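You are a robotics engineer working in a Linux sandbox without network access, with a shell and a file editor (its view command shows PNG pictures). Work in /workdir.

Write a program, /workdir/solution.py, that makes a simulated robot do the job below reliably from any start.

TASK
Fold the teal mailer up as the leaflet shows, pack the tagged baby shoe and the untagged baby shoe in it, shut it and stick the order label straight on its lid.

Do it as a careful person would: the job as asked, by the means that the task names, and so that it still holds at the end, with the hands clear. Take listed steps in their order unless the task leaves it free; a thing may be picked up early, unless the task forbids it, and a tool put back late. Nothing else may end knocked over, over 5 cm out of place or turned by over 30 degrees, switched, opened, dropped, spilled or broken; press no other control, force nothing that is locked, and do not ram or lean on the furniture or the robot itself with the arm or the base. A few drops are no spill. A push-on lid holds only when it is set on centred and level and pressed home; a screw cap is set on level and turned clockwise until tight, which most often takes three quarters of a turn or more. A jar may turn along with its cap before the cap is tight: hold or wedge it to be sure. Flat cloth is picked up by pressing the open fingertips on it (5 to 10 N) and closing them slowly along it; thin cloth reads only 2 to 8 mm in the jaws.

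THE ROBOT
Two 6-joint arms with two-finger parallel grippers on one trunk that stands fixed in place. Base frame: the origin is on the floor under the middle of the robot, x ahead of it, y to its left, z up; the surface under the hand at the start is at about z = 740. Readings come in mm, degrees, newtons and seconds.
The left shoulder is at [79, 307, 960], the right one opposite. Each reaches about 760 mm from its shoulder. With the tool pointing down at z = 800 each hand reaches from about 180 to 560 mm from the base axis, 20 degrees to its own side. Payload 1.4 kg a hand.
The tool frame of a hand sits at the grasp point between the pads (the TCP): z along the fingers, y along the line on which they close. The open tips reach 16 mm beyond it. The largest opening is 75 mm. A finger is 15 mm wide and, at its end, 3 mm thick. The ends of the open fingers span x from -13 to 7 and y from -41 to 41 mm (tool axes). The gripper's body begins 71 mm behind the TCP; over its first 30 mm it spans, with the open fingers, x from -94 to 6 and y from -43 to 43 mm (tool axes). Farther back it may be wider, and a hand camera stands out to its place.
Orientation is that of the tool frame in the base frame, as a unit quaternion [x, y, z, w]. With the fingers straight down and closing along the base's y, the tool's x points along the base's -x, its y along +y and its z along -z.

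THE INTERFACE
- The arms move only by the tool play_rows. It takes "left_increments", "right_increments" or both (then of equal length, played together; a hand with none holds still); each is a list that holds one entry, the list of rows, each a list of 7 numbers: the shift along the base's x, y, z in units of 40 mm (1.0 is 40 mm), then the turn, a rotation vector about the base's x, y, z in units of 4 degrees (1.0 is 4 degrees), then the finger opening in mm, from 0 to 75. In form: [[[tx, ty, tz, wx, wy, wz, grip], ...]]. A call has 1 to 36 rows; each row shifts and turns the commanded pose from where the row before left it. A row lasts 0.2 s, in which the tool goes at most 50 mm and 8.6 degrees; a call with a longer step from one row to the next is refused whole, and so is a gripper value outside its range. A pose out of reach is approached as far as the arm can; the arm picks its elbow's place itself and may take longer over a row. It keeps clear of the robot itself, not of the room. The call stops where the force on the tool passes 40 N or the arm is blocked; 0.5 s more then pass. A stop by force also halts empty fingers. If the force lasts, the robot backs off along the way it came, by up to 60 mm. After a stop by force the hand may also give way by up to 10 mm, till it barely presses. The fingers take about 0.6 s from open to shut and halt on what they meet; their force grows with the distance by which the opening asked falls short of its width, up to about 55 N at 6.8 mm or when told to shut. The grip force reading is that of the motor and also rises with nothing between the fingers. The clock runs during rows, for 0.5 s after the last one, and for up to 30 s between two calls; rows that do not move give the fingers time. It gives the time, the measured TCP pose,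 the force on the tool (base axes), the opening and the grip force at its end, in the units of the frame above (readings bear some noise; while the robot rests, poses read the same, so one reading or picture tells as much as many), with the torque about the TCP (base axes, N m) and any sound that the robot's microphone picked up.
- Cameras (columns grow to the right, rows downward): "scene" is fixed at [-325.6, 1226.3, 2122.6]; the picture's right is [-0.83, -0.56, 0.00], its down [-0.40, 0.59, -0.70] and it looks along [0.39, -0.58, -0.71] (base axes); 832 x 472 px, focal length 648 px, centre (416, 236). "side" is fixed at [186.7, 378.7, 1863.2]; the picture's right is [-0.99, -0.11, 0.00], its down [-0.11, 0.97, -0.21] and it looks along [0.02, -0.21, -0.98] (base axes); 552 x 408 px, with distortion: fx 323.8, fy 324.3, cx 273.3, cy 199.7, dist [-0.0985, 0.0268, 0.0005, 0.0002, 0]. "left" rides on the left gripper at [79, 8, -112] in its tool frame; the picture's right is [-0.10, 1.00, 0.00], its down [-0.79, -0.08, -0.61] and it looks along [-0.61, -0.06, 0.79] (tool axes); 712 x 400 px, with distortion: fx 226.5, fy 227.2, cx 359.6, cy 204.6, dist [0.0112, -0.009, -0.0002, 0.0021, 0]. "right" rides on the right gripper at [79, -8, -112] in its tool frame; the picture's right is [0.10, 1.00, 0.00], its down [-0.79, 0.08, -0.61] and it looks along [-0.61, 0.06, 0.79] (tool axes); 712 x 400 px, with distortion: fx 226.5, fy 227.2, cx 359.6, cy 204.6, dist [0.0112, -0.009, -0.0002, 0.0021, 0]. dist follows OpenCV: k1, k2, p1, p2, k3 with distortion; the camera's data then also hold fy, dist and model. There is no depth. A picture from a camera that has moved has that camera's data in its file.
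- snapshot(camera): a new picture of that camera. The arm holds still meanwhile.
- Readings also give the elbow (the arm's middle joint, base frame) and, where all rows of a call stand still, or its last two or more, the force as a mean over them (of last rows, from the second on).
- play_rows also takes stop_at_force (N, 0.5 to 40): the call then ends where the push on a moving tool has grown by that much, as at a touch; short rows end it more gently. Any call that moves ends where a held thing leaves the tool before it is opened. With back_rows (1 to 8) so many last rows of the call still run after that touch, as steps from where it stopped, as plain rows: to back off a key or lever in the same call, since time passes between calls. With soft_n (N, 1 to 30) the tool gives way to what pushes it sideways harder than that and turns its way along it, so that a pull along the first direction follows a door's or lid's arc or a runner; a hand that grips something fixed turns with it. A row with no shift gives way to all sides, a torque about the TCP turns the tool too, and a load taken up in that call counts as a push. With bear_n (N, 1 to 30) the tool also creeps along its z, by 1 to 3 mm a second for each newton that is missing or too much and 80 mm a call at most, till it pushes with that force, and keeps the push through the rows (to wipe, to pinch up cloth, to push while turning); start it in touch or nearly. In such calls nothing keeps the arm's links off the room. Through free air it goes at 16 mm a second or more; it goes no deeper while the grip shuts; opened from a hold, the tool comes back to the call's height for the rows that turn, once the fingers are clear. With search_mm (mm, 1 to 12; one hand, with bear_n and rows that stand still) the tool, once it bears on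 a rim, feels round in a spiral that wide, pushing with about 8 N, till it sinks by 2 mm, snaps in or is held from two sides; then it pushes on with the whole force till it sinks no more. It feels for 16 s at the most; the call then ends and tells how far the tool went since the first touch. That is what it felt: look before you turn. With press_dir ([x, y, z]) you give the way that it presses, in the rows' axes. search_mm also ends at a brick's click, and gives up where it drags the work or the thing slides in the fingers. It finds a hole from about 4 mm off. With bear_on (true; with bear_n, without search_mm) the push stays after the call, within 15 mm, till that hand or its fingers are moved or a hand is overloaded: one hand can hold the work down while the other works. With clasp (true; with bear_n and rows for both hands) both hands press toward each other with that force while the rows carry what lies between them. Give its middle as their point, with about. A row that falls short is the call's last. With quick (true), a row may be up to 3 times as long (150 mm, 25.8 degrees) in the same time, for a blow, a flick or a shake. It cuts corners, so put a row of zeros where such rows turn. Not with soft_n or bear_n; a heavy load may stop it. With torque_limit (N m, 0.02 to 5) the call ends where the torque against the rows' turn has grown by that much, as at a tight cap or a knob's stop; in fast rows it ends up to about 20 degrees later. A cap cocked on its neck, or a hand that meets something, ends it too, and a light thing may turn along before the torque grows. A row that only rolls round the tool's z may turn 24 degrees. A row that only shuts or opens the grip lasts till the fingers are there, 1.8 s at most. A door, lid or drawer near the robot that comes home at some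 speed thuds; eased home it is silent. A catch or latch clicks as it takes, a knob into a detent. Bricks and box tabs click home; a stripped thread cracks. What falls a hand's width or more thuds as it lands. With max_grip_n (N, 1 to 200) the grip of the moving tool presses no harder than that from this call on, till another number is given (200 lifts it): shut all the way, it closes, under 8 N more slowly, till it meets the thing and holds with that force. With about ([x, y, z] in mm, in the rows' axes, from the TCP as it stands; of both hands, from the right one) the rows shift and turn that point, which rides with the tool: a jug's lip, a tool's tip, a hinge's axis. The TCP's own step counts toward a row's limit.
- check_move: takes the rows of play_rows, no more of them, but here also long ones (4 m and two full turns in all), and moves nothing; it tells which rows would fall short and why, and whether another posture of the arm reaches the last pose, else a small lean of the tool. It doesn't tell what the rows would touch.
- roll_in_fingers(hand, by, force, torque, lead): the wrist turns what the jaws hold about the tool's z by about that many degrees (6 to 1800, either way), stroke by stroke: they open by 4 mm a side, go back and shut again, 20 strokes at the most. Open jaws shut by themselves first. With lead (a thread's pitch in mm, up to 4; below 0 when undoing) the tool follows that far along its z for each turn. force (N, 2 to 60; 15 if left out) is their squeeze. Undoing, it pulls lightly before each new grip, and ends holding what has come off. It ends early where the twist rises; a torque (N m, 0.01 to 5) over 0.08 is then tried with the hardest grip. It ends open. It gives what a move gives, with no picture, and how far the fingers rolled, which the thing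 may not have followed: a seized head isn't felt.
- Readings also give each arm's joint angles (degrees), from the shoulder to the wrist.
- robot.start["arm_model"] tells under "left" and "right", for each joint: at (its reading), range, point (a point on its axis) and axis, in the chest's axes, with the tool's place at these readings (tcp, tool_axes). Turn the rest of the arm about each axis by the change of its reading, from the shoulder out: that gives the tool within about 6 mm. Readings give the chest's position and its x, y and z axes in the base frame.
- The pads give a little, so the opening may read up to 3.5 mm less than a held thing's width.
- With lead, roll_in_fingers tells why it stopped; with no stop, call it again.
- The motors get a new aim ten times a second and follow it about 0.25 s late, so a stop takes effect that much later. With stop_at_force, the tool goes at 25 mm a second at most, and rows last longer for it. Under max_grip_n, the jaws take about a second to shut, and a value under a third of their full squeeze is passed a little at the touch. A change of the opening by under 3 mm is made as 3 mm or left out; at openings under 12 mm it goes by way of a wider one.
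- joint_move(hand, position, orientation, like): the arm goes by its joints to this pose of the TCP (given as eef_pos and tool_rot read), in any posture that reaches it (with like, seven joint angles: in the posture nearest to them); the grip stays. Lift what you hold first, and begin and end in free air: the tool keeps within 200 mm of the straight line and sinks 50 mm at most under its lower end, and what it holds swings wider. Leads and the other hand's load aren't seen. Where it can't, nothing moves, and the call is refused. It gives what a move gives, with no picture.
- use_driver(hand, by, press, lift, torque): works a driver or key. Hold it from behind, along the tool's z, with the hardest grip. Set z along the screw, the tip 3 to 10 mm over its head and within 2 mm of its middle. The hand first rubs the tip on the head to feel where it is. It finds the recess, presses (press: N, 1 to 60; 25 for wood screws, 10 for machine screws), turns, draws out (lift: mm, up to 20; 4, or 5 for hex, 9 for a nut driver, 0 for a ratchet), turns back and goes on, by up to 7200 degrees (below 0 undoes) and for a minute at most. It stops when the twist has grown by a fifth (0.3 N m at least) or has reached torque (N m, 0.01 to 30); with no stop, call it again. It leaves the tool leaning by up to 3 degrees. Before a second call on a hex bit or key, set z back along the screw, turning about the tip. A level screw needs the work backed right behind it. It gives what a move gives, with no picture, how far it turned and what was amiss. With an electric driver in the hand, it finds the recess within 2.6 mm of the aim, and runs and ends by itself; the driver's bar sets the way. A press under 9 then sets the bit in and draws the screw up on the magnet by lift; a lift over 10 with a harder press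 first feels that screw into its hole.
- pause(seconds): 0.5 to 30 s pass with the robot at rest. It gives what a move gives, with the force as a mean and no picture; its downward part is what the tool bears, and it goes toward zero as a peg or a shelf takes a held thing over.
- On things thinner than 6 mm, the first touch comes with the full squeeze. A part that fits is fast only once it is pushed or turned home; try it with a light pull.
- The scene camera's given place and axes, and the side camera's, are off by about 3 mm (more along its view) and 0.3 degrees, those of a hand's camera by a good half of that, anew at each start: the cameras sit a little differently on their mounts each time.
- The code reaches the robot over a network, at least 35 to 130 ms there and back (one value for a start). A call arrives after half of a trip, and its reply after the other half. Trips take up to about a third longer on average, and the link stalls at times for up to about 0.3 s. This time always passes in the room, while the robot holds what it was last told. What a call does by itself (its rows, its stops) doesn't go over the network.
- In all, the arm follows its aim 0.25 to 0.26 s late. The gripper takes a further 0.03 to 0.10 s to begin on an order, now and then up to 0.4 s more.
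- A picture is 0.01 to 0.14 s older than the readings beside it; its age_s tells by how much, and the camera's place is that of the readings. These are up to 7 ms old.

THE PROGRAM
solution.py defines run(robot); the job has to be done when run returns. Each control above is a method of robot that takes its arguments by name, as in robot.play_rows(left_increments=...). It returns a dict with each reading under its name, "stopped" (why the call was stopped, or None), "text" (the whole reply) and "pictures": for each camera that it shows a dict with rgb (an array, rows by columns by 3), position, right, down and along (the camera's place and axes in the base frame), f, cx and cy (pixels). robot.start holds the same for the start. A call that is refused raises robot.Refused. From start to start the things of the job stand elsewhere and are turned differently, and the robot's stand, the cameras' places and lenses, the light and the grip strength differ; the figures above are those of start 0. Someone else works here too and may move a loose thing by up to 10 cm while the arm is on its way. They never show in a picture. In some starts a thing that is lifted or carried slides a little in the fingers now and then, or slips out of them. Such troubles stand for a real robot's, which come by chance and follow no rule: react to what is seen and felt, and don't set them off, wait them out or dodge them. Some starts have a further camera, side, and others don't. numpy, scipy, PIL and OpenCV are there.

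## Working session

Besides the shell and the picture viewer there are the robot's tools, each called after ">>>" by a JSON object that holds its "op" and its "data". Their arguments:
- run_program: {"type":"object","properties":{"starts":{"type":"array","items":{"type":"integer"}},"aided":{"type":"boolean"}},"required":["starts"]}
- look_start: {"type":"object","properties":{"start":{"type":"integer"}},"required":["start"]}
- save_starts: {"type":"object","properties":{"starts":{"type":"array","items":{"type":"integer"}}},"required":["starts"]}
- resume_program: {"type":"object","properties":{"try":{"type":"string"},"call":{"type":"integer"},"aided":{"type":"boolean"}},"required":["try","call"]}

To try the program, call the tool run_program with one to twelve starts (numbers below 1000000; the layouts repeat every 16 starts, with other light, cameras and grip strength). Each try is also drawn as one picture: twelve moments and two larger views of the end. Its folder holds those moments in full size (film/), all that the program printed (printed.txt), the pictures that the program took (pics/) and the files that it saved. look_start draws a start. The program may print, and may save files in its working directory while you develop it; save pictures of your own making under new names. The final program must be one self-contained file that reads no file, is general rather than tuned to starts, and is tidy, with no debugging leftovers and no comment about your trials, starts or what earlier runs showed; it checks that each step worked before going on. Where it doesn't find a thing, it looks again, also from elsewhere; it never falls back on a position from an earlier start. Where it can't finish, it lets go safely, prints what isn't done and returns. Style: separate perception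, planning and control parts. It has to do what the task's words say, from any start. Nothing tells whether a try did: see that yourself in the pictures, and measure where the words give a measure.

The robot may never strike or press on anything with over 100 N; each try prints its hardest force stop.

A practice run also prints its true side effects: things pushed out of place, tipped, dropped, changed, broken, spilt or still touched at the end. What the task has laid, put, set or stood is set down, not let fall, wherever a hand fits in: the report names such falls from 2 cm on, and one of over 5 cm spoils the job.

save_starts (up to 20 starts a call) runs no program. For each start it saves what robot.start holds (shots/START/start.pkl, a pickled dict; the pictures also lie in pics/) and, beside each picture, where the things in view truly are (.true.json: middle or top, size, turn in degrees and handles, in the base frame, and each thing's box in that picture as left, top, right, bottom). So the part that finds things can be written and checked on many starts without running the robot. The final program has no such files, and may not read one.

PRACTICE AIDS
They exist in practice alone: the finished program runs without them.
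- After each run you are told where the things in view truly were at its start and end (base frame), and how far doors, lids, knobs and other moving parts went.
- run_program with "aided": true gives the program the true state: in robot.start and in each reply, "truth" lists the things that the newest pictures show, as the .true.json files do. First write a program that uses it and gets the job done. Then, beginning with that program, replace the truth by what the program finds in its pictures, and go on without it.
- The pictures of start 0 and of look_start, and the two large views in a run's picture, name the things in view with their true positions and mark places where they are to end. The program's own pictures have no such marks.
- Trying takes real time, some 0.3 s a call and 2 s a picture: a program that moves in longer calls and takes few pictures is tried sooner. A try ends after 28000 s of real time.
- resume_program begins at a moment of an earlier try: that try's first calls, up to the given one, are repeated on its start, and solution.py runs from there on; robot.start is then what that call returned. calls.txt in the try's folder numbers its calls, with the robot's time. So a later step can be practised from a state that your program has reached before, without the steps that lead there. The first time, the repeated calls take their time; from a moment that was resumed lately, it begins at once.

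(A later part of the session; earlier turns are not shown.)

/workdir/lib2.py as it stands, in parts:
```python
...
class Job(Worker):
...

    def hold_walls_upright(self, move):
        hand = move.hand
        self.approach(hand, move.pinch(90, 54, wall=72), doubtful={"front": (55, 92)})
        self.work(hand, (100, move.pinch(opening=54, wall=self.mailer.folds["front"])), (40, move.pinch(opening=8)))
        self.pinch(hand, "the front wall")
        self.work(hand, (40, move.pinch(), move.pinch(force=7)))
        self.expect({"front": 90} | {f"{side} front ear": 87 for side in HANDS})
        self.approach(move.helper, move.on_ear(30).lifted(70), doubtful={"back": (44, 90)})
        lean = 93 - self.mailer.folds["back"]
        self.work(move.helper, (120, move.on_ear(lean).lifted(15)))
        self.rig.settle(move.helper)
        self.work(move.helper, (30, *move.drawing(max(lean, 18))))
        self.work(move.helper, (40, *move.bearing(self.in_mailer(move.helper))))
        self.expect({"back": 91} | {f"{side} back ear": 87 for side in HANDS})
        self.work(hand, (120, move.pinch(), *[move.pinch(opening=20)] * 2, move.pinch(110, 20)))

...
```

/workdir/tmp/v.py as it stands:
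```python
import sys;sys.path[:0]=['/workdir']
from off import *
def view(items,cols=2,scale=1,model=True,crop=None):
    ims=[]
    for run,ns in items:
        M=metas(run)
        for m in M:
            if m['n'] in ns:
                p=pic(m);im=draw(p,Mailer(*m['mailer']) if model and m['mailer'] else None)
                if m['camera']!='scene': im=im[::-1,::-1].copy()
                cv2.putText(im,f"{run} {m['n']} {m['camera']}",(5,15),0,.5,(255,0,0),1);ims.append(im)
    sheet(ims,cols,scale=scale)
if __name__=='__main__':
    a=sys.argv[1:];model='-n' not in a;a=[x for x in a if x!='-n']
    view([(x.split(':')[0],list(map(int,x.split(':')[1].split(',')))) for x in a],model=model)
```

```bash
cd /workdir && sed -n 330,620p src/c_perception.py; python3 tmp/v.py 087_start46:135,143 087_start41:445,453; cat off.py
```

```text
    tangents = np.cross(Z, normals)
    for span in spans:
        points[:, 2] = np.where(((camera[:3, 3] - points) * normals).sum(1) > 0, CARD / 2, CARD)
        pixels, across = edge_normals(picture, camera, points, normals, tangents)
        edges, found = find_edges(image, pixels, across, span)
        found &= picture.shows(edges)
        if found.sum() < 40:
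            return None

        def moved(x):
            return pose(spin(x[:3]) @ camera[:3, :3], camera[:3, 3] + x[3:])

        step, errors = robust_steps(
            lambda x: ((picture.project(points[found], moved(x)) - edges[found]) * across[found]).sum(1),
            np.zeros(6), span / 5, np.array([0.03] * 3 + [0.003] * 3))
        camera = moved(step)
    good = np.abs(errors) < 1.0
    return (camera, points[found][good]) if good.sum() >= 60 and good.mean() > 0.75 else None


def view_of_blank(picture, blank):
    """The same, found afresh in the picture if the blank is not where it is expected."""
    view = fit_blank(picture, blank)
    if view is None:
        blank = find_blank([picture])
        view = None if blank is None else fit_blank(picture, blank)
    return view


def find_label(picture, guess, reach=20.0):
    """Frame of the label near a guess and parallel to it, or None; its apparent size tells its height."""
    area = np.array([-1, 1, -1, 1]) * (reach + 60)
    chart = Chart([picture], lambda *colours: 2 * is_white(*colours) - 1, guess, area, 1.0)
    rough = chart.match(LABEL_PATTERN, range(-24, 25, 2), np.abs(chart.xy).max(-1) <= reach)[0]
    points, normals = outline_samples(LABEL_SHAPE + GLARE * np.sign(LABEL_SHAPE), 3.0)
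    white = cv2.GaussianBlur(picture.rgb.min(2).astype(np.float32), (0, 0), 0.6)
    image = 100 * white / (np.percentile(sample(white, picture.project(apply(rough, 0.8 * points))[None]), 75) + 1) - 72

    def moved(x):
        return rough @ shift(*x[:3]) @ turn(Z, x[3])

    x = np.zeros(4)
    for span in (6, 4, 3, 3):
        pixels, across = edge_normals(picture, invert(moved(x)) @ picture.pose, points, normals, np.cross(Z, normals))
        edges, found = find_edges(image, pixels, across, span)
        found &= picture.shows(edges)
        x, errors = robust_steps(
            lambda x: ((picture.project(apply(moved(x), points[found])) - edges[found]) * across[found]).sum(1),
            x, span / 5, np.array([0.01, 0.01, 0.05, 0.01]))
    agreeing = (np.abs(errors) < 1.0).sum()
    return moved(x) if agreeing >= max(25, 0.5 * picture.shows(pixels).sum()) else None


FINGERTIPS = np.array([[5.5, -39.7, 16.0], [5.5, 39.7, 16.0]])


def fingertip_pixels(picture, mount):
    """Pixels of the two open fingertips in a hand camera's picture."""
    image = picture.rgb.max(2).astype(np.float32)
    tips = []
    for u, v in np.round(picture.project(FINGERTIPS, mount)).astype(int):
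        patch = cv2.resize(image[v - 14:v + 22, u - 18:u + 18], None, fx=4, fy=4, interpolation=cv2.INTER_CUBIC)
        level = (np.percentile(patch[-40:], 15) + np.median(patch[:24])) / 2
        labels = cv2.connectedComponents((patch < level).astype(np.uint8))[1]
        rows, columns = np.nonzero(labels == np.bincount(labels[-8:].ravel(), minlength=2)[1:].argmax() + 1)
        near = (rows >= rows.min(initial=999) + 6) & (rows < rows.min(initial=999) + 22)
        if len(rows) < 100 or not near.any():
            return None
        tips.append([u - 18.5 + (columns[near].mean() + 0.5) / 4, v - 14.5 + rows.min() / 4])
    return np.array(tips)


def calibrate_fingers(model, pictures):
    """Finds where the camera sits relative to the fingertips."""
    tips = [found for found in (fingertip_pixels(p, model.mount) for p in pictures) if found is not None]
    if tips:
        model.finger_shift = least_squares(
            lambda x: np.r_[(pictures[0].project(FINGERTIPS, shift(*x) @ model.mount)
                             - np.median(tips, axis=0)).ravel() / 0.3, x / 2.5], np.zeros(3)).x


def calibrate_arms(models, sessions):
    """Fits both arm models to sessions, each a guess of the blank's frame and views (picture, camera, points).

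    Gives the frame in the last session and the mean error of its worst view, in pixels."""
    seen = [(index, picture, points[::len(points) // 16], picture.project(points[::len(points) // 16], camera))
            for index, (_, views) in enumerate(sessions) for picture, camera, points in views]
    size = 2 * len(ArmModel.PRIOR)

    def frames(x):
        return [blank @ shift(*change[:2]) @ turn(Z, change[2])
                for (blank, _), change in zip(sessions, x[size:].reshape(-1, 3))]

    def errors(x):
        for hand, change in zip(HANDS, x[:size].reshape(2, -1)):
            models[hand].adopt(ArmModel.PRIOR + change)
        blanks = frames(x)
        return [picture.project(apply(blanks[index], points),
                                models[picture.camera].camera(picture.arms[picture.camera][0])) - pixels
                for index, picture, points, pixels in seen]

    damping = 4 / np.r_[ArmModel.SPREAD, ArmModel.SPREAD, np.tile((30, 30, 4), len(sessions))] ** 2
    x = np.zeros(len(damping))
    for scale in (100.0, 8.0, 2.0):
        x = robust_steps(lambda x: np.concatenate(errors(x), axis=None), x, scale, damping, rounds=2)[0]
    misfits = [np.linalg.norm(error, axis=1).mean() for error in errors(x)]
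    return frames(x)[-1], max(misfits[-len(sessions[-1][1]):])


# =============================================================================
# Perception: following the mailer as it is folded
# =============================================================================

def _panel_map():
    """The flat blank in cells of one millimetre, each with its panel's number."""
    cells = np.full((2 * MAP_REACH, 2 * MAP_REACH), 255, np.uint8)
    for index, panel in enumerate(PANELS.values()):
        cv2.fillPoly(cells, [((panel[3] + MAP_REACH) * 8).round().astype(np.int32)], index, shift=3)
    return cells


def panel_at(points):
    u, v = np.moveaxis(np.clip(points[..., :2] + MAP_REACH + 0.5, 0, 2 * MAP_REACH - 1).astype(int), -1, 0)
    return PANEL_MAP[v, u]


MAP_REACH = 300
PANEL_MAP = _panel_map()
_RIMS = [outline_samples(panel[3], 6.0) for panel in PANELS.values()]
RIM_PANEL = np.concatenate([np.full(len(points), index) for index, (points, _) in enumerate(_RIMS)])
RIM_POINTS, RIM_NORMALS = (np.vstack(part) for part in zip(*_RIMS))
RIM_NEIGHBOUR = panel_at(RIM_POINTS + 3 * RIM_NORMALS)


def in_plain_sight(frames, eye, points):
    """Which points no panel hides from an eye."""
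    local = (np.vstack([eye, points]) - frames[:, None, :3, 3]) @ frames[:, :3, :3] - CARD / 2 * Z
    eyes, local = local[:, :1], local[:, 1:]
    behind = (eyes[..., 2] * local[..., 2] < 0) & (np.abs(local[..., 2]) > 1.5)
    crossing = eyes + (local - eyes) * (eyes[..., 2:] / (eyes[..., 2:] - local[..., 2:] + 1e-9))
    return ~(behind & (panel_at(crossing) == np.arange(len(frames))[:, None])).any(0)


class MailerView:
    """One picture, prepared for comparing it with models of the mailer."""

    SHRINK, DIRECTIONS, EDGE_WORTH = 3, 6, 5.0

    def __init__(self, picture):
        self.picture = picture
        colours = picture.colours()
        teal = is_teal(*colours).astype(np.float32)
        self.tealness = tealness(picture)
        self.shade = np.log(colours[0] + 8)
        self.area = self.shrunk(mailer_evidence(*colours) * ~picture.hidden) * self.SHRINK**2
        self.teal = float((teal * ~picture.hidden).sum())
        features = cv2.GaussianBlur(np.dstack([self.shade * 16, teal * 6]), (0, 0), 1.2)
        du, dv = (cv2.Sobel(features, cv2.CV_32F, *order, scale=1 / 8) for order in ((1, 0), (0, 1)))
        near_teal = cv2.dilate(teal, np.ones((5, 5), np.uint8))
        self.edges = []
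        for angle in np.arange(self.DIRECTIONS) * 180 / self.DIRECTIONS:
            across, along = (np.abs(du * cosd(a) + dv * sind(a)).max(2) for a in (angle, angle + 90))
            strength = cv2.dilate(ramp(across - along, 0.1, 0.7) * near_teal, np.ones((5, 5), np.uint8))
            self.edges.append(cv2.blur(strength, (5, 5)))
        self.edges = np.array(self.edges)

    def shrunk(self, image):
        rows, columns = (size // self.SHRINK for size in image.shape)
        return cv2.resize(image[:rows * self.SHRINK, :columns * self.SHRINK].astype(np.float32), (columns, rows),
                          interpolation=cv2.INTER_AREA)

    def rims(self, frames):
        """The rim points that should show as edges: number, place on the panel, pixel, normal and scale."""
        eye = self.picture.pose[:3, 3]
        rotations, origins = frames[RIM_PANEL, :3, :3], frames[RIM_PANEL, :3, 3]
        local = RIM_POINTS + CARD * Z * (((eye - origins) * rotations[:, :, 2]).sum(1) > 0)[:, None]
        points, normals, tangents = (np.einsum("nij,nj->ni", rotations, v)
                                     for v in (local, RIM_NORMALS, np.cross(Z, RIM_NORMALS)))
        points += origins
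        pixels, across = edge_normals(self.picture, None, points, normals, tangents)
        neighbours = frames[np.minimum(RIM_NEIGHBOUR, len(frames) - 1), :3, 2]
        smooth = (RIM_NEIGHBOUR < len(frames)) & ((neighbours * rotations[:, :, 2]).sum(1) > cosd(25))
        shown = np.flatnonzero(~smooth & self.picture.shows(pixels))
        shown = shown[in_plain_sight(frames, eye, points[shown])]
        scale = np.linalg.norm(self.picture.project(points[shown] + tangents[shown]) - pixels[shown], axis=1)
        return shown, local[shown], pixels[shown], across[shown], scale

    def covered(self, polygons):
        """Teal that a model covers, less what it covers wrongly, in pixels."""
        return self.area[self.picture.silhouette(polygons, self.SHRINK) > 0].sum()

    def edge_support(self, frames):
        _, _, pixels, across, scale = self.rims(frames)
        direction = np.round(np.arctan2(across[:, 1], across[:, 0]) / np.pi * self.DIRECTIONS).astype(int)
        u, v = pixels.round().astype(int).T
        return self.EDGE_WORTH * 6.0 * np.minimum(scale, 2.5) @ (self.edges[direction % self.DIRECTIONS, v, u] - 0.35)

    def match_edges(self, mailer, span):
        """Rim points that have an edge near them: panel, place on it, the edge's pixel and its normal."""
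        shown, local, pixels, across, _ = self.rims(mailer.frames())
        inner = sample(self.picture.silhouette(mailer.polygons()), (pixels + 3.5 * across)[None])[0] > 0
        edges, found = find_edges(self.tealness, pixels, across, span)
        steps, stepped = find_steps(self.shade, pixels, across, span)
        edges = np.where(inner[:, None], steps, edges)
        found = np.where(inner, stepped, found) & self.picture.shows(edges)
        return RIM_PANEL[shown[found]], local[found], edges[found], across[found]


class MailerTracker:
    """Fits the mailer's model to pictures: first by search, then by least squares on its edges."""

    def __init__(self, pictures):
        self.views = [MailerView(picture) for picture in pictures]
        self.teal = sum(view.teal for view in self.views) + 1.0

    def overlap(self, mailer):
        polygons = mailer.polygons()
        return sum(view.covered(polygons) for view in self.views) / self.teal

    def score(self, mailer):
        frames = mailer.frames()
        return self.overlap(mailer) + sum(view.edge_support(frames) for view in self.views) / self.teal

    def search_place(self, mailer, step, score):
        best = score(mailer)
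        while step >= 2:
            moves = [m for s in (step, -step) for m in (shift(x=s), shift(y=s), turn(Z, s / 2.5))]
            trials = [mailer.moved_to(mailer.frame @ move) for move in moves]
            scores = [score(trial) for trial in trials]
            if max(scores) > best:
                best, mailer = max(scores), trials[int(np.argmax(scores))]
            else:
                step /= 2
        return mailer

    def search_fold(self, mailer, name, low, high, expected):
        angles = np.r_[np.arange(low, high + 0.1, 3.0), expected]
        scores = [self.score(mailer.with_folds({name: angle})) - 4e-3 * min(1.0, abs(angle - expected) / 30)
                  for angle in angles]
        return mailer.with_folds({name: angles[np.argmax(scores)]})

    def refine(self, mailer, spreads):
        """Also gives how many rim points agree with the fit."""
        damping = 3.0 / np.array([4.0, 4.0, 2.0, *spreads.values()]) ** 2

        def model(x):
            folds = {name: mailer.folds[name] + change for name, change in zip(spreads, x[3:])}
            return Mailer(mailer.frame @ shift(*x[:2]) @ turn(Z, x[2]), mailer.folds | folds)

        def residuals(x):
            frames = model(x).frames()
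            return np.concatenate([
                ((view.picture.project(np.einsum("nij,nj->ni", frames[panel, :3, :3], local) + frames[panel, :3, 3])
                  - edges) * across).sum(1) for view, (panel, local, edges, across) in zip(self.views, seen)])

        x = np.zeros(len(damping))
        for span in (8, 5, 4):
            seen = [view.match_edges(model(x), span) for view in self.views]
            x, errors = robust_steps(residuals, x, span / 4, damping, rounds=2)
        return model(x), int((np.abs(errors) < 1.5).sum())

    def search(self, mailer, doubtful, expected):
        for _ in range(2):
            for name, (low, high) in doubtful.items():
                mailer = self.search_fold(mailer, name, low, high, expected[name])
            mailer = self.search_place(mailer, 4.0, self.score)
        return mailer

    def fit(self, mailer, doubtful):
        """The mailer as the pictures show it; doubtful gives the range of each fold that may be far off."""
        starts = [mailer, self.search_place(mailer, 8.0, self.overlap)]
        distance, angle = gap(starts[0].frame, starts[1].frame)
        found = [self.search(start, doubtful, mailer.folds) for start in starts[:1 + (distance + 2 * angle > 5)]]
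        best = max(found, key=lambda trial: self.score(trial) - 3e-4 * gap(trial.frame, mailer.frame)[0])
        spreads = {name: 4.0 if name in doubtful else 1.5 for name, angle in best.folds.items()
                   if name in doubtful or abs(angle) > 3}
        return self.refine(best, spreads)

    def explains(self, mailer, agreeing):
        return agreeing >= 25 and self.overlap(mailer) > 0.7

    def find_again(self, mailer):
        """Looks for a mailer that has been moved."""
        trials = [mailer.moved_to(shift(x, y) @ mailer.frame @ turn(Z, yaw))
                  for x, y, yaw in itertools.product(range(-120, 121, 40), range(-120, 121, 40), (-20, 0, 20))]
        trials.sort(key=self.overlap, reverse=True)
        return max((self.search_place(trial, 16.0, self.overlap) for trial in trials[:3]), key=self.score)
"""offline access to the pictures of a harness run"""
import sys,glob,pickle,json,copy
sys.path.insert(0,'/workdir')
from lib2 import *
from util import save
np.set_printoptions(suppress=True,precision=1,linewidth=200)
def folder(run): return glob.glob(f'/workdir/runs/{run}*')[0]
def metas(run):
    d=folder(run);M=pickle.load(open(d+'/pics.pkl','rb'));files=sorted(f for f in glob.glob(d+'/pics/*.png'))
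    files.sort(key=lambda f:int(f.split('/')[-1].split('_')[0]));files=files if 'Traceback' in open(d+'/log.txt').read() else files[:-1];files=files[len(files)-len(M):]
    for m,f in zip(M,files):
        assert f.endswith(m['camera']+'.png'),(f,m['n']);m['file']=f
    return M
def pic(m,models=None):
    p=Picture(m['camera'],dict(m['data'],rgb=cv2.imread(m['file'])[:,:,::-1].copy()),m['arms']);p.register(models or m['models']);p.gain=m['gain'];return p
def fmt(F): return 'None' if F is None else f'({F[0,3]:.0f},{F[1,3]:.0f},{heading(F):.0f})'
def true(m,name='teal mailer'):
    return next((shift(*t['centre'][:2],740)@turn(Z,t['yaw']) for t in m['truth'] or [] if t['name']==name),None)
def draw(p,mailer=None,polys=(),hid=False):
    im=p.rgb.copy()
    if hid: im[p.hidden]=im[p.hidden]//2+np.array([90,0,0],np.uint8)
    for poly in ([] if mailer is None else mailer.polygons())+list(polys):
        pts=np.vstack([np.linspace(a,b,8) for a,b in zip(poly,np.roll(poly,-1,0))]);ok=(pts-p.pose[:3,3])@p.pose[:3,2]>15
        px=p.project(pts)
        for a,b,o in zip(px,np.roll(px,-1,0),ok&np.roll(ok,-1)):
            if o and np.abs([a,b]).max()<3000: cv2.line(im,tuple((a*8).astype(int)),tuple((b*8).astype(int)),(255,255,0),1,cv2.LINE_AA,3)
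    return im
def sheet(ims,cols=2,path='/workdir/tmp/o.png',flip=False,scale=1):
    h,w=max(i.shape[0] for i in ims),max(i.shape[1] for i in ims)
    ims=[np.pad(i[::-1,::-1] if flip else i,((0,h-i.shape[0]),(0,w-i.shape[1]),(0,0))) for i in ims];ims+=[ims[0]*0]*(-len(ims)%cols)
    im=np.vstack([np.hstack(ims[i:i+cols]) for i in range(0,len(ims),cols)])
    save(path,cv2.resize(im,None,fx=scale,fy=scale,interpolation=cv2.INTER_AREA) if scale!=1 else im)
```

View /workdir/tmp/o.png

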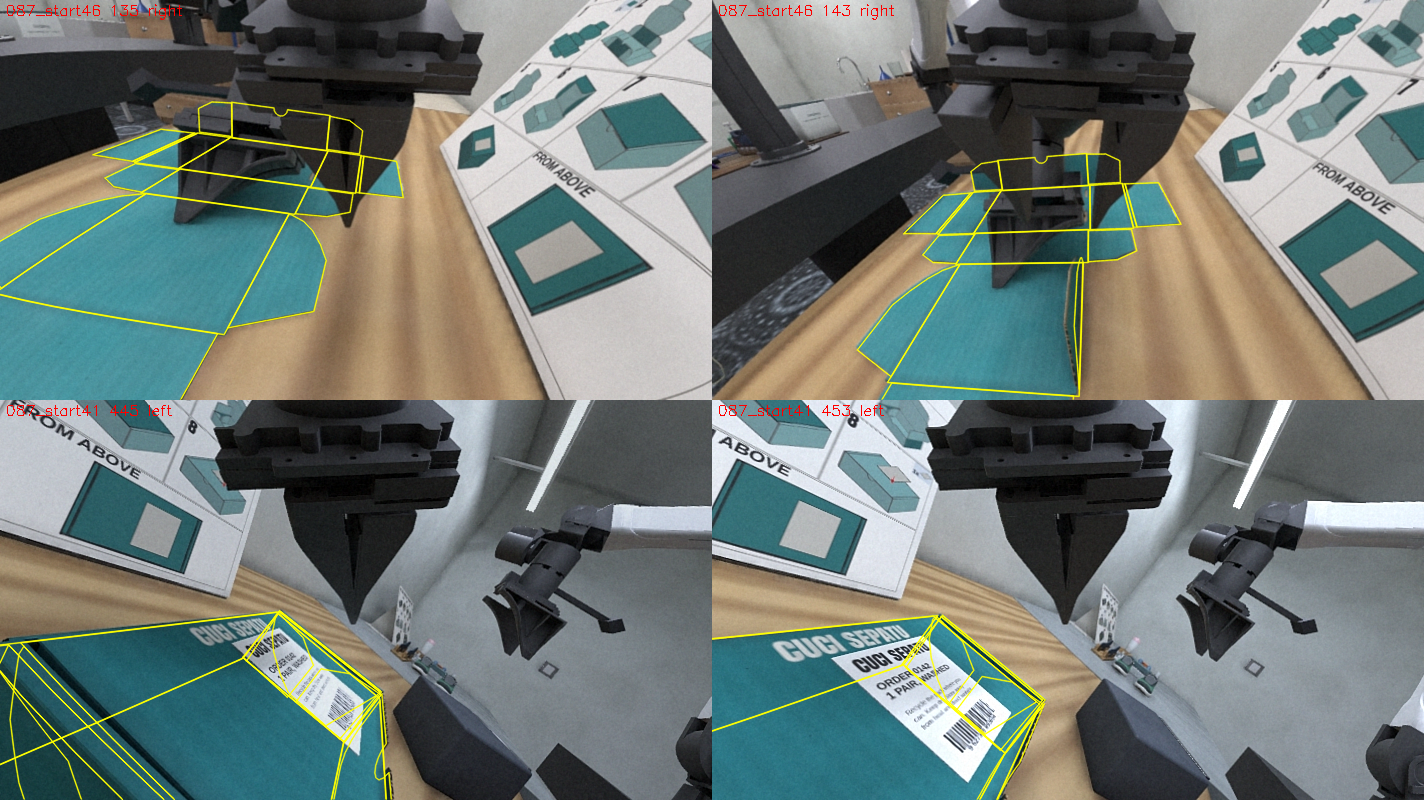

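```bash
cd /workdir && awk '$1>=150 && $1<=176' runs/087_start34/trace.txt | cut -c1-230; sed -n '/STEP 19/,/STEP 21/p' runs/087_start36/log.txt | cut -c1-260; sed -n '/STEP 19/,$p' runs/087_start42/log.txt | cut -c1-330
```

```text
150 t289 fold_flap:2489 L goal[ 73. 190. 117.] d[-3.3 -3.6  0.9] f[-2.  1. -1.] w39.8 | R(idle) goal[-10. 155.   2.] d[-2.  -3.  -2.4] f[-0. -2. 13.] w0.0
152 t293 fold_flap:2487/raise_edge:2468/approach:2270/travel:2244 L goal[-142.  190.   62.] d[-2.  -1.1  1. ] f[ 1. -0.  0.] w0.0 | R(idle) goal[ -8. 156.   2.] d[-2.  -3.  -2.4] f[-0. -2. 13.] w0.0
154 t294 fold_flap:2487/raise_edge:2472 R goal[-10. 155.   2.] d[-1.7 -2.3 -1.8] f[ 4. -1. 11.] w0.0
155 t296 fold_flap:2487/raise_edge:2474 L goal[-146.  191.    3.] d[0. 0. 0.] f[0. 0. 0.] w0.0
156 t298 let_go:2641/let_go:2290 L goal[-146.  191.    3.] d[ 1.  -0.7  0.5] f[-2. -0.  5.] w13.8
157 t302 let_go:2641/let_go:2292/rest:2251/travel:2228/rest:2251/travel:2244 L goal[-86. 371. 195.] d[ 3.3  0.7 -2.7] f[-1. -1. -1.] w75.0
158 t304 let_go:2641/let_go:2292/rest:2251/travel:2229/find_command:2187 L goal[-86. 371. 195.] d[3.6 1.  0.5] f[-0.  0. -1.] w75.0
159 t306 let_go:2641/let_go:2292/rest:2251/travel:2229/find_command:2187 L goal[-86. 371. 195.] d[ 3.9 -1.1 -3.6] f[-1.  1.  1.] w75.0
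160 t307 let_go:2641/let_go:2292/rest:2251/travel:2244 L goal[-86. 371. 195.] d[ 0.4 -1.7 -4.3] f[ 2.  1. -0.] w75.0
161 t309 let_go:2641/let_go:2290 R goal[-11. 156.   3.] d[1.8 4.9 5.2] f[1. 1. 2.] w13.8
162 t314 let_go:2641/let_go:2292/rest:2251/travel:2228/rest:2251/travel:2244 R goal[ -87. -389.  195.] d[-2.8 -6.2 -6.9] f[1. 0. 0.] w74.6
163 t316 let_go:2641/let_go:2292/rest:2251/travel:2229/find_command:2187 R goal[ -87. -389.  195.] d[-2.6 -2.7 -4.9] f[ 0.  0. -0.] w74.6
164 t318 let_go:2641/let_go:2292/rest:2251/travel:2229/find_command:2187 R goal[ -87. -389.  195.] d[-2.  -1.4 -7.5] f[-0. -0.  1.] w74.6
165 t320 let_go:2641/let_go:2292/rest:2251/travel:2244 R goal[ -87. -389.  195.] d[-6.2  2.  -5. ] f[-1. -0. -1.] w74.6
166 t323 fold_flap:2487/raise_edge:2468/approach:2270/travel:2244 L goal[-142.  190.   62.] d[-0.4  0.6  1.5] f[ 0. -0.  0.] w0.0
167 t328 fold_flap:2487/raise_edge:2468/approach:2273/travel:2244 R goal[-10. 155.  47.] d[ 2.1 -1.6 -1.3] f[-1. -1.  1.] w0.0
170 t332 fold_flap:2487/raise_edge:2468/approach:2277/bear_down:2281 R goal[-10. 155.   2.] d[ 2.6 -1.6 -2.4] f[ 1. -1. 14.] w0.0
172 t333 fold_flap:2487/raise_edge:2472 R goal[-10. 155.   2.] d[ 1.1 -2.8 -2.7] f[ 2. -2. 11.] w0.0
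173 t338 fold_flap:2487/raise_edge:2474 L goal[-130.  190.    2.] d[5.5 0.2 0.7] f[-4.  1.  2.] w0.0 | R(idle) goal[-10. 155.   2.] d[ 2.1 -2.9 -2.7] f[ 3. -1. 13.] w0.0
174 t343 fold_flap:2487/raise_edge:2477 L goal[-142.  190.   62.] d[-2.   2.9  0.1] f[ 2.  0. -1.] w0.0 | R(idle) goal[-10. 155.   2.] d[ 2.  -2.9 -2.7] f[ 2. -1. 13.] w0.0
175 t344 fold_flap:2487/raise_edge:2478 R goal[-10. 155.   2.] d[ 3.7 -2.9 -2.8] f[-0. -1. 12.] w0.0
STEP 19 call 259 t=535 cpu=31 lock the right side
  look 262 r (366,-0,-90) mv 1/0 err(-1,0,-1) tilt 0 F=57/58 [n410 ov0.96]  0.3s
  pinch the front wall 1.4
  look 267 l (366,0,-90) mv 1/0 err(1,-1,-1) tilt 0 B=49 [n423 ov0.83]  0.5s
  look 276 r (367,2,-90) mv 2/0 err(-1,0,-1) tilt 0 Ro=54 [n444 ov0.95]  0.6s
  look 290 r (367,1,-90) mv 1/0 err(1,1,-1) tilt 0 Ro=90 Rt=42/85 Ri=92 [n452 ov0.96]  0.6s
>> Trouble trying to lock the right side: the tabs did not click into their slots.
  look 296 r (365,3,-90) mv 3/0 err(-1,0,-0) tilt 0 F=91/91 Rt=43/85 [n442 ov0.97]  0.4s
  pinch the front wall 1.1
  look 301 l (363,2,-90) mv 2/0 err(-0,-1,-0) tilt 0 B=85 Rt=43/85 [n419 ov0.80]  0.3s
  look 309 r (365,2,-89) mv 2/0 err(-0,2,-0) tilt 0 Lbe=88/94 Ro=90 Rt=43/85 [n439 ov0.96]  0.4s
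  ! 310 None ['heard: click, click'] [-0.9, -0.4, 6.2] [2.9, 0.7, 0.1] lock_side:2571
   probe after 313 box moved(18,-1,5) tilt 0 F=91 Lw=90 label(387,-118,21) z[74. 76.] tilt0 l:d[-0. -6. -6.] r:d[ 0. -1.  0.]
STEP 20 call 313 t=648 cpu=35 lock the left side
  look 317 lr (364,-14,-84) mv 16/5 err(-1,1,-0) tilt 0 Lo=48/47 Rt=88/94 Ri=92/86 [n649 ov0.95]  1.1s
>> Trouble trying to lock the left side: the mailer was not where it had been.
  look 325 lr (364,-16,-85) mv 2/0 err(1,0,-0) tilt 0 Lo=47/47 Rt=87/94 Ri=91/86 [n692 ov0.94]  0.7s
  look 328 l (364,-16,-85) mv 1/0 err(1,0,-0) tilt 0 Rt=87/94 Ri=91/86 [n365 ov0.96]  0.3s
  ! 334 None ['heard: click, click'] [-0.7, -0.2, -3.5] [-0.7, -0.5, 17.2] lock_side:2575
   probe after 338 box moved(-0,-1,0) tilt 0 F=91 label(387,-118,21) z[74. 76.] tilt0 l:d[-3.  1. -2.] r:d[-0. -5. -1.]
STEP 21 call 338 t=701 cpu=38 pack the first shoe
STEP 19 call 565 t=1027 cpu=70 lock the right side
  look 568 r (333,183,-90) mv 2/0 err(-2,-2,1) tilt 0 F=56/56 Lt=3/-4 [n385 ov0.95]  0.5s
  pinch the front wall 1.2
  look 573 l (335,187,-89) mv 4/1 err(-1,1,0) tilt 0 B=46 Lt=3/-4 [n463 ov0.81]  0.7s
  look 580 r (338,189,-90) mv 3/0 err(-3,3,-0) tilt 0 Lbe=88/93 Lt=3/-4 Ro=52 [n379 ov0.96]  0.9s
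  ! 588 None ["right hand out of reach, approached as far as the arm can: row 7 (row 7: the arm would meet the robot's body; short by 14.0 mm and 2.0 degrees)"] [1.5, -0.8, 6.6] [0.9, 0.6, 14.3] lock_side:2577
>> Trouble trying to lock the right side: a move was cut short (out of reach).
  look 597 r (320,134,-86) mv 58/3 err(-1,-2,0) tilt 0 F=85/86 Lfe=87/82 Lbe=88/80 Lo=56/41 Lt=3/-3 Ro=51/90 Rt=41/83 Ri=48/96 [n251 ov0.98]  0.7s
>> Trouble trying to lock the right side: the mailer was not where it had been.
  look 602 l (321,133,-87) mv 1/1 err(0,-1,-0) tilt 0 F=86/86 Lbe=87/80 Lo=56/41 Lt=3/-3 Ro=51/90 Rt=41/83 Ri=48/96 [n247 ov0.95]  0.6s
  pinch the front wall 1.2
  look 608 l (336,179,-90) mv 4/0 err(-0,-1,0) tilt 0 Lbe=86/81 Lo=56/42 Lt=3/-3 Ro=50/90 Rt=41/83 Ri=48/96 [n293 ov0.95]  0.3s
  look 611 r (335,181,-90) mv 3/0 err(-3,-2,1) tilt 0 F=88/87 Lt=3/-3 Ro=56/90 Rt=41/83 Ri=47/96 [n305 ov0.89]  0.6s
  pinch the front wall 1.2
  look 616 l (336,197,-91) mv 16/2 err(-19,1,-1) tilt 0 B=93 Lo=52/42 Lt=3/-3 Ro=59/90 Rt=44/83 Ri=50/96 [n234 ov0.78]  0.6s
  look 623 r (338,187,-90) mv 10/1 err(-0,1,0) tilt 0 Lbe=88/93 Lo=50/45 Lt=3/-3 Ro=55 Rt=44/83 [n350 ov0.95]  0.7s
  ! 631 None ["right hand out of reach, approached as far as the arm can: row 6 (row 6: the arm would meet the robot's body; short by 6.0 mm and 1.0 degrees)"] [0.1, 0.4, 0.2] [-1.3, -0.5, 12.2] lock_side:2577
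>> Trouble trying to lock the right side: a move was cut short (out of reach).
  ! 632 None ["right hand out of reach, approached as far as the arm can: row 1 (row 1: the arm can't take that pose from this posture; short by 0.0 mm and 8.0 degrees)"] [-0.2, 0.5, 0.3] [0.6, 0.1, 0.5] let_go:2641/let_go:2290
>> The right hand could not withdraw: a move was cut short (out of reach).
  ! 634 None ["right hand out of reach, approached as far as the arm can: row 1 (row 1: the arm would meet the robot's body; short by 29.0 mm and 0.0 degrees)"] [0.0, 0.2, 1.5] [0.7, 0.9, 10.0] let_go:2641/let_go:2292/rest:2251/travel:2241/rest:2251/travel:2228/rest:2251/travel:2244
>> The left hand could not withdraw: a move was cut short (out of reach).
   probe after 635 box moved(0,5,-0) tilt 0 F=84 label(351,103,-27) z[74. 76.] tilt0 l:d[-2. -1. -2.] r:d[0. 0. 0.]
GAVE UP
TRUE tagged b(-390,123,-90)z21 untagged(-390,-79,-91)z21 order la(351,103,-27)z75 Lt=-3 Li=-1 Lo=47 Lfe=82 Rt=85 Ro=90 Ri=94 Rfe=90 Lbe=90 Rbe=90 F=84 B=84 Lw=88 lid=-60 Rw=92 T=88
END call 636 t=1187 cpu=79
```

```bash
cd /workdir && awk '$1>=260 && $1<=313' runs/087_start36/trace.txt | sed -e 's/lock_side/ls/; s/hold_walls_upright/hwu/' | cut -c1-220; echo; for s in 32 33 34 35 37 40 41 42; do grep -h "click" runs/087_start$s/log.txt | cut -c1-100; grep "hold_walls_upright:25[56]" runs/087_start$s/trace.txt | sed -e 's/lock_side/ls/; s/hold_walls_upright/hwu/' | tail -3 | cut -c1-200; done
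```

```text
260 t537 ls:2568/hwu:2548/approach:2270/travel:2231 R goal[ 23. -28.  14.] d[ 2.3 -4.8 -1.9] f[-0. -1. -1.] w0.0
261 t544 ls:2568/hwu:2548/approach:2270/travel:2244 R goal[ 45. -72.  90.] d[ 0.5 -1.5 -0.5] f[-0. -0.  1.] w54.3
263 t546 ls:2568/hwu:2549 R goal[ 45. -62.  28.] d[-2.  2.  2.] f[ 1. -1.  1.] w2.5
264 t547 ls:2568/hwu:2550/pinch:2461/grip:2166 R goal[ 45. -62.  28.] d[-1.8  1.9  1.3] f[ 0. -1.  1.] w1.4
265 t548 ls:2568/hwu:2551 R goal[ 45. -62.  28.] d[-1.9  0.9  0.4] f[ 0. -0.  5.] w1.4
266 t554 ls:2568/hwu:2553/approach:2270/travel:2244 L goal[-87.  31. 131.] d[-1.8 -1.8 -1.3] f[-1. -2.  0.] w75.0 | R(idle) goal[ 45. -62.  28.] d[-1.9  0.9  0.3] f[-0. -0.  8.] w1.4
268 t555 ls:2568/hwu:2555 L goal[-87.  45.  73.] d[-4.  -1.1 -1.4] f[1. 2. 1.] w75.0 | R(idle) goal[ 45. -63.  28.] d[-1.9  0.9  0.3] f[-0.  0.  7.] w1.4
269 t556 ls:2568/hwu:2556/settle:2180 L goal[-87.  45.  73.] d[-1.6  0.9 -1.7] f[-1. -2. -0.] w75.0 | R(idle) goal[ 45. -63.  28.] d[-1.9  0.9  0.3] f[-1.  0.  7.] w1.4
270 t557 ls:2568/hwu:2556/settle:2180 L goal[-87.  45.  73.] d[-1.6 -2.5 -2.8] f[-1. -0.  0.] w75.0 | R(idle) goal[ 45. -63.  28.] d[-1.9  0.9  0.3] f[-1. -1.  7.] w1.4
271 t558 ls:2568/hwu:2556/settle:2180 L goal[-87.  45.  73.] d[-1.1  0.1  0.5] f[-2. -3.  0.] w75.0 | R(idle) goal[ 45. -63.  28.] d[-1.8  0.9  0.3] f[-1. -0.  7.] w1.4
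272 t561 ls:2568/hwu:2557 L goal[-83.  12.  61.] d[ 1.1 -2.7 -0.7] f[0. 1. 6.] w75.0 | R(idle) goal[ 45. -63.  28.] d[-1.8  0.9  0.2] f[-1. -0.  5.] w1.4
273 t562 ls:2568/hwu:2558 L goal[-82.  -1.  56.] d[-1.3 -0.7 -0.3] f[0. 3. 9.] w75.0 | R(idle) goal[ 45. -63.  28.] d[-1.8  1.   0.2] f[-1. -1.  8.] w1.4
274 t564 ls:2568/hwu:2560 L(idle) goal[-82.  -1.  56.] d[-1.1 -0.6 -0.4] f[1. 3. 8.] w74.8 | R goal[ 45. -62. 110.] d[ 0.3 -1.4 -0.6] f[-0.  1. -1.] w20.2
275 t569 ls:2569/approach:2270/travel:2244 L(idle) goal[-82.  -1.  56.] d[-0.8 -0.2 -0.4] f[0. 2. 8.] w74.8 | R goal[198. -75. 129.] d[-0.1 -1.9 -0.4] f[-1. -0.  0.] w0.0
278 t579 ls:2571 L(idle) goal[-81.  -2.  56.] d[-1.   0.7 -0.4] f[1. 2. 8.] w75.0 | R goal[ 76. -20.  15.] d[-0.3 -0.5 -0.4] f[1. 0. 2.] w21.8
279 t581 ls:2575 L(idle) goal[-81.  -2.  56.] d[-1.5  0.3 -0.5] f[-0.  2.  9.] w74.8 | R goal[ 84. -20.  14.] d[-0.6  0.8  1.4] f[-1.  2.  1.] w5.9
280 t582 ls:2576/grip:2166 L(idle) goal[-81.  -2.  56.] d[-1.5  0.3 -0.5] f[0. 2. 8.] w74.8 | R goal[ 84. -20.  14.] d[-1.6  0.2  1.4] f[-1.  1.  0.] w6.2
281 t584 ls:2577 L(idle) goal[-81.  -2.  56.] d[-1.5  0.4 -0.5] f[-0.  2.  9.] w75.0 | R goal[ 84. -20.  14.] d[-0.9  0.2 -2.7] f[-1. -1. 10.] w6.4
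282 t585 ls:2575 L(idle) goal[-81.  -2.  56.] d[-1.5  0.3 -0.5] f[ 0.  1. 10.] w75.0 | R goal[ 84. -20.  14.] d[-1.2  0.6 -1.6] f[-0. -1. -2.] w5.6
283 t586 ls:2576/grip:2166 L(idle) goal[-81.  -2.  56.] d[-1.5  0.3 -0.5] f[-1.  1.  8.] w75.0 | R goal[ 84. -20.  14.] d[-1.1  0.6 -1.6] f[ 0. -1. -1.] w6.2
284 t588 ls:2577 L(idle) goal[-81.  -2.  56.] d[-1.3  0.3 -0.5] f[0. 2. 7.] w75.0 | R goal[ 84. -20.  14.] d[ -0.3  -2.8 -12.9] f[-1.  1. 13.] w6.2
285 t590 ls:2575 L(idle) goal[-81.  -2.  56.] d[-1.7  0.1 -0.5] f[-0.  2.  8.] w75.0 | R goal[ 84. -20.  14.] d[-0.4 -0.9 -8.9] f[-1.  1. -3.] w5.6
286 t591 ls:2576/grip:2166 L(idle) goal[-81.  -2.  56.] d[-1.8  0.1 -0.5] f[-1.  3.  9.] w75.0 | R goal[ 84. -20.  14.] d[-0.5 -0.9 -8.2] f[-1.  1. -3.] w5.9
287 t593 ls:2577 L(idle) goal[-81.  -2.  56.] d[-1.5  0.1 -0.5] f[-0.  2.  7.] w75.0 | R goal[ 84. -20.  14.] d[ -0.4  -4.3 -13.1] f[-1.  1. 15.] w5.9
288 t596 ls:2578 L(idle) goal[-81.  -2.  56.] d[-1.5  0.  -0.5] f[-0.  1.  9.] w75.0 | R goal[ 83. -26.  85.] d[ 0.4 -1.6 -0.4] f[-0.  0. -1.] w19.0
289 t598 ls:2584/approach:2270/travel:2244 L(idle) goal[-81.  -2.  56.] d[-1.5 -0.1 -0.6] f[0. 1. 8.] w75.0 | R goal[198. -75. 129.] d[ 1.1 -2.3 -1.2] f[-1.  1.  1.] w0.0
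291 t600 let_go:2641/let_go:2290 L(idle) goal[-81.  -2.  56.] d[-1.5 -0.1 -0.5] f[-0.  1.  8.] w75.0 | R goal[198. -77. 128.] d[-0.4 -2.3  0.3] f[-1.  1.  0.] w14.0
292 t602 let_go:2641/let_go:2292/rest:2251/travel:2244 L(idle) goal[-81.  -2.  56.] d[-1.5 -0.1 -0.6] f[-1.  1.  8.] w75.0 | R goal[381. -77. 195.] d[-0.6 -0.7 -0.2] f[-0.  0. -1.] w74.8
293 t604 let_go:2641/let_go:2290 L goal[-82.  -3.  55.] d[-0.8  1.5  1.8] f[0. 1. 1.] w75.0
294 t609 let_go:2641/let_go:2292/rest:2251/travel:2244 L goal[-379.  -77.  195.] d[-1.7 -2.  -1.8] f[-1.  1. -0.] w75.0
295 t614 ls:2568/hwu:2548/approach:2270/travel:2244 R goal[ 45. -72.  90.] d[ 1.3 -1.9 -1.8] f[-0.  0.  1.] w53.8
297 t616 ls:2568/hwu:2549 R goal[ 45. -62.  28.] d[-0.  -1.1  0.3] f[-0. -0. -0.] w7.6
298 t617 ls:2568/hwu:2550/pinch:2461/grip:2166 R goal[ 45. -62.  28.] d[-0.5 -0.6  0.2] f[-1. -0.  2.] w1.1
299 t618 ls:2568/hwu:2551 R goal[ 45. -62.  28.] d[-0.4 -1.5 -0.6] f[-1. -0.  7.] w1.1
300 t623 ls:2568/hwu:2553/approach:2270/travel:2244 L goal[-87.  31. 131.] d[-1.5 -1.7 -1.3] f[-0. -2.  0.] w75.0 | R(idle) goal[ 45. -62.  28.] d[-0.4 -1.5 -0.5] f[-1. -1.  8.] w1.1
302 t624 ls:2568/hwu:2555 L goal[-87.   8.  75.] d[-3.1 -1.5 -3.5] f[-1.  1.  0.] w75.0 | R(idle) goal[ 44. -60.  28.] d[-0.4 -1.5 -0.5] f[-1. -1.  8.] w1.1
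303 t625 ls:2568/hwu:2556/settle:2180 L goal[-87.   8.  75.] d[-3.3 -2.9 -0.6] f[ 1.  1. -1.] w75.0 | R(idle) goal[ 44. -60.  28.] d[-0.4 -1.5 -0.5] f[-1. -1.  7.] w1.1
304 t626 ls:2568/hwu:2556/settle:2180 L goal[-87.   8.  75.] d[ 0.1 -0.3  0. ] f[-1. -1. -0.] w75.0 | R(idle) goal[ 44. -60.  28.] d[-0.4 -1.5 -0.5] f[-1. -1.  7.] w1.1
305 t628 ls:2568/hwu:2557 L goal[-83.  12.  61.] d[-0.8 -5.2 -3.1] f[-1.  2.  3.] w75.0 | R(idle) goal[ 44. -60.  28.] d[-0.4 -1.4 -0.5] f[-0. -1.  7.] w1.1
306 t629 ls:2568/hwu:2558 L goal[-82.  -1.  56.] d[0.4 4.5 0.4] f[-1.  3.  9.] w75.0 | R(idle) goal[ 44. -60.  28.] d[-0.4 -1.4 -0.5] f[-1.  1.  7.] w1.1
307 t632 ls:2568/hwu:2560 L(idle) goal[-82.  -1.  56.] d[1.2 6.  0.2] f[-0.  3.  8.] w74.8 | R goal[ 45. -62. 110.] d[ 0.7 -1.1 -0.2] f[ 1. -0. -1.] w20.2
308 t636 ls:2569/approach:2270/travel:2244 L(idle) goal[-82.  -1.  56.] d[1.1 6.  0.1] f[1. 3. 7.] w75.0 | R goal[198. -75. 129.] d[ 0.  -2.5  0.4] f[-1.  2.  0.] w0.0
311 t646 ls:2571 L(idle) goal[-82.  -3.  56.] d[ 4.3  1.3 -0.8] f[ 0. -1.  5.] w75.0 | R goal[ 76. -20.  15.] d[-11.9   0.4   2.3] f[-1. -1.  3.] w21.8
312 t648 ls:2578 L(idle) goal[-82.  -3.  56.] d[-0.3 -6.2 -6.2] f[ 1. -0.  2.] w75.0 | R goal[ 83. -26.  85.] d[ 0.1 -1.2  0.2] f[ 0. -1. -1.] w17.6

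  ! 318 None ['heard: click, click'] [1.7, 0.4, 9.2] [0.5, 0.4, 8.5] lock_side:2577
  ! 332 None ['heard: click, click'] [-0.4, 0.2, 14.8] [0.1, -0.3, 13.5] lock_side:2577
309 t618 ls:2568/hwu:2557 L goal[-83.  12.  61.] d[ 3.7 -3.1 -0.4] f[-1.  2.  4.] w74.7 | R(idle) goal[ 47. -63.  28.] d[-4.5  1.2 -0. ] f[-2.  1.  7.] w1.5
310 t620 ls:2568/hwu:2558 L goal[-83.  -1.  56.] d[0.8 1.7 1.9] f[ 0.  3. 10.] w74.7 | R(idle) goal[ 47. -63.  28.] d[-4.5  1.4 -0.2] f[-0.  0.  8.] w1.5
311 t622 ls:2568/hwu:2560 L(idle) goal[-83.  -1.  56.] d[0.9 1.7 1.8] f[-0.  2. 10.] w74.4 | R goal[ 45. -62. 110.] d[-1.2  1.  -2.6] f[ 0. -0. -2.] w19.5
  ! 344 None ['heard: click, click'] [0.6, 0.6, 8.5] [1.0, 1.6, 8.4] lock_side:2577
  ! 358 None ['heard: click, click'] [-0.8, 0.0, 12.3] [-0.5, -1.6, 16.7] lock_side:2577
335 t670 ls:2568/hwu:2557 L goal[-83.  12.  61.] d[ 3.4 -1.8 -0.6] f[0. 0. 5.] w74.5 | R(idle) goal[ 48. -65.  28.] d[1.  3.1 0.9] f[-1. -0.  8.] w1.4
336 t671 ls:2568/hwu:2558 L goal[-82.  -1.  56.] d[-0.8  1.9  0. ] f[ 1.  3. 10.] w74.5 | R(idle) goal[ 48. -65.  28.] d[1.1 3.5 0.9] f[-1.  1.  7.] w1.4
337 t673 ls:2568/hwu:2560 L(idle) goal[-82.  -1.  56.] d[-0.9  2.5 -0. ] f[0. 2. 9.] w74.5 | R goal[ 45. -62. 110.] d[ 2.6 -0.2  2. ] f[ 0. -1. -2.] w20.6
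  ! 334 None ['heard: click, click'] [1.6, -0.2, 6.6] [0.5, 0.3, 13.1] lock_side:2577
  ! 348 None ['heard: click, click'] [-0.1, 0.4, 12.3] [-1.8, -1.8, 16.3] lock_side:2577
325 t672 ls:2568/hwu:2557 L goal[-83.  12.  61.] d[ 4.7  3.2 -0.3] f[-0.  2.  4.] w74.8 | R(idle) goal[ 47. -63.  28.] d[ 2.7  3.  -0.3] f[-0. -2.  6.] w1.2
326 t673 ls:2568/hwu:2558 L goal[-83.  -1.  56.] d[-1.2  3.1  0.7] f[1. 2. 9.] w74.4 | R(idle) goal[ 47. -63.  28.] d[ 2.7  3.2 -0.5] f[ 0. -1.  8.] w1.2
327 t675 ls:2568/hwu:2560 L(idle) goal[-83.  -1.  56.] d[-1.3  3.   0.7] f[1. 2. 9.] w74.4 | R goal[ 45. -62. 110.] d[ 2.5  2.1 -1.2] f[ 0. -1. -1.] w20.2
  ! 321 None ['heard: click, click'] [1.7, 1.2, 7.1] [-0.4, 0.2, 13.5] lock_side:2577
  ! 335 None ['heard: click, click'] [0.3, 0.0, 13.4] [0.3, 0.8, 13.7] lock_side:2577
312 t645 ls:2568/hwu:2557 L goal[-83.  12.  61.] d[ 1.1 -4.3 -1.2] f[2. 1. 3.] w74.9 | R(idle) goal[ 50. -64.  28.] d[-2.7  2.   1. ] f[-1. -1.  5.] w1.6
313 t646 ls:2568/hwu:2558 L goal[-82.  -1.  56.] d[-1.6  0.7  0. ] f[-1.  2. 11.] w74.9 | R(idle) goal[ 50. -64.  28.] d[-2.7  2.2  0.9] f[-0. -0.  5.] w1.6
314 t649 ls:2568/hwu:2560 L(idle) goal[-82.  -1.  56.] d[-1.5  1.   0.1] f[-0.  2.  8.] w74.9 | R goal[ 45. -62. 110.] d[ 1.8 -1.5  2.4] f[ 0. -0. -1.] w20.3
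  ! 294 None ['heard: click, click'] [1.6, 0.2, 7.1] [0.7, 0.3, 13.8] lock_side:2577
  ! 308 None ['heard: click, click'] [0.3, -0.3, 14.5] [0.0, -1.7, 15.3] lock_side:2577
285 t580 ls:2568/hwu:2557 L goal[-83.  12.  61.] d[ 3.3 -1.   0.1] f[-0.  1.  4.] w74.8 | R(idle) goal[ 52. -72.  28.] d[-6.6  7.6  6.8] f[1. 1. 9.] w1.6
286 t582 ls:2568/hwu:2558 L goal[-83.  -1.  56.] d[-0.1  1.7  1.9] f[ 1.  5. 10.] w74.8 | R(idle) goal[ 52. -72.  28.] d[-6.5  7.8  6.8] f[ 0.  1. 10.] w1.6
287 t584 ls:2568/hwu:2560 L(idle) goal[-83.  -1.  56.] d[-0.2  2.3  1.8] f[ 0.  4. 10.] w74.8 | R goal[ 45. -62. 110.] d[1.8 0.2 0.1] f[ 0.  0. -2.] w19.6
  ! 315 None ['heard: click, click'] [1.3, 0.0, 6.9] [-0.7, 0.5, 12.3] lock_side:2577
  ! 329 None ['heard: click, click'] [-0.6, 0.1, 11.4] [-1.4, -0.4, 16.3] lock_side:2577
306 t608 ls:2568/hwu:2557 L goal[-83.  12.  61.] d[ 3.8 -5.9 -0. ] f[1. 3. 5.] w74.5 | R(idle) goal[ 46. -64.  28.] d[-3.2  1.5  1.5] f[-0.  1.  7.] w1.2
307 t609 ls:2568/hwu:2558 L goal[-83.  -1.  56.] d[0.1 0.7 1.4] f[ 1.  3. 10.] w74.5 | R(idle) goal[ 46. -64.  28.] d[-3.2  1.6  1.5] f[-0. -0.  8.] w1.2
308 t611 ls:2568/hwu:2560 L(idle) goal[-83.  -1.  56.] d[-0.   1.   1.3] f[1. 1. 9.] w74.5 | R goal[ 45. -62. 110.] d[ 1.3  2.2 -2. ] f[-2.  1. -1.] w20.3
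  ! 326 None ['heard: click, click'] [3.0, -0.5, 4.9] [-0.4, -1.1, 14.8] lock_side:2577
  ! 341 None ['heard: click, click'] [-0.1, 0.3, -0.3] [-1.3, -2.1, 16.5] lock_side:2575
317 t630 ls:2568/hwu:2557 L goal[-83.  12.  61.] d[ 4.5 -8.2 -0.9] f[-1.  1.  4.] w74.6 | R(idle) goal[ 47. -65.  28.] d[-0.4  3.8 -0.5] f[ 0. -1.  7.] w1.2
318 t632 ls:2568/hwu:2558 L goal[-83.  -1.  56.] d[ 2.5 -1.2  0.2] f[ 0.  3. 10.] w74.6 | R(idle) goal[ 47. -65.  28.] d[-0.5  3.9 -0.5] f[-0. -1.  8.] w1.2
319 t634 ls:2568/hwu:2560 L(idle) goal[-83.  -1.  56.] d[ 2.1 -0.8  0.1] f[0. 1. 9.] w74.5 | R goal[ 45. -62. 110.] d[ 2.5  1.1 -2.4] f[-1.  0. -1.] w20.2
619 t1154 ls:2568/hwu:2557 L goal[-83.  12.  61.] d[  0.2 -14.9  -7.8] f[-1.  0. -0.] w75.0 | R(idle) goal[ 63. -62.  28.] d[ 1.3 -2.8 -5.2] f[ 1. -1.  7.] w1.2
620 t1156 ls:2568/hwu:2558 L goal[-83.  -1.  56.] d[  0.4 -12.2 -10.8] f[0. 1. 1.] w75.0 | R(idle) goal[ 63. -62.  28.] d[ 1.3 -2.8 -5.2] f[ 0. -1.  7.] w1.2
621 t1158 ls:2568/hwu:2560 L(idle) goal[-83.  -1.  56.] d[ -1. -12. -11.] f[-0.  1. -1.] w75.0 | R goal[ 45. -62. 110.] d[ 1.4  0.7 -0.9] f[-0. -0. -2.] w20.1
```

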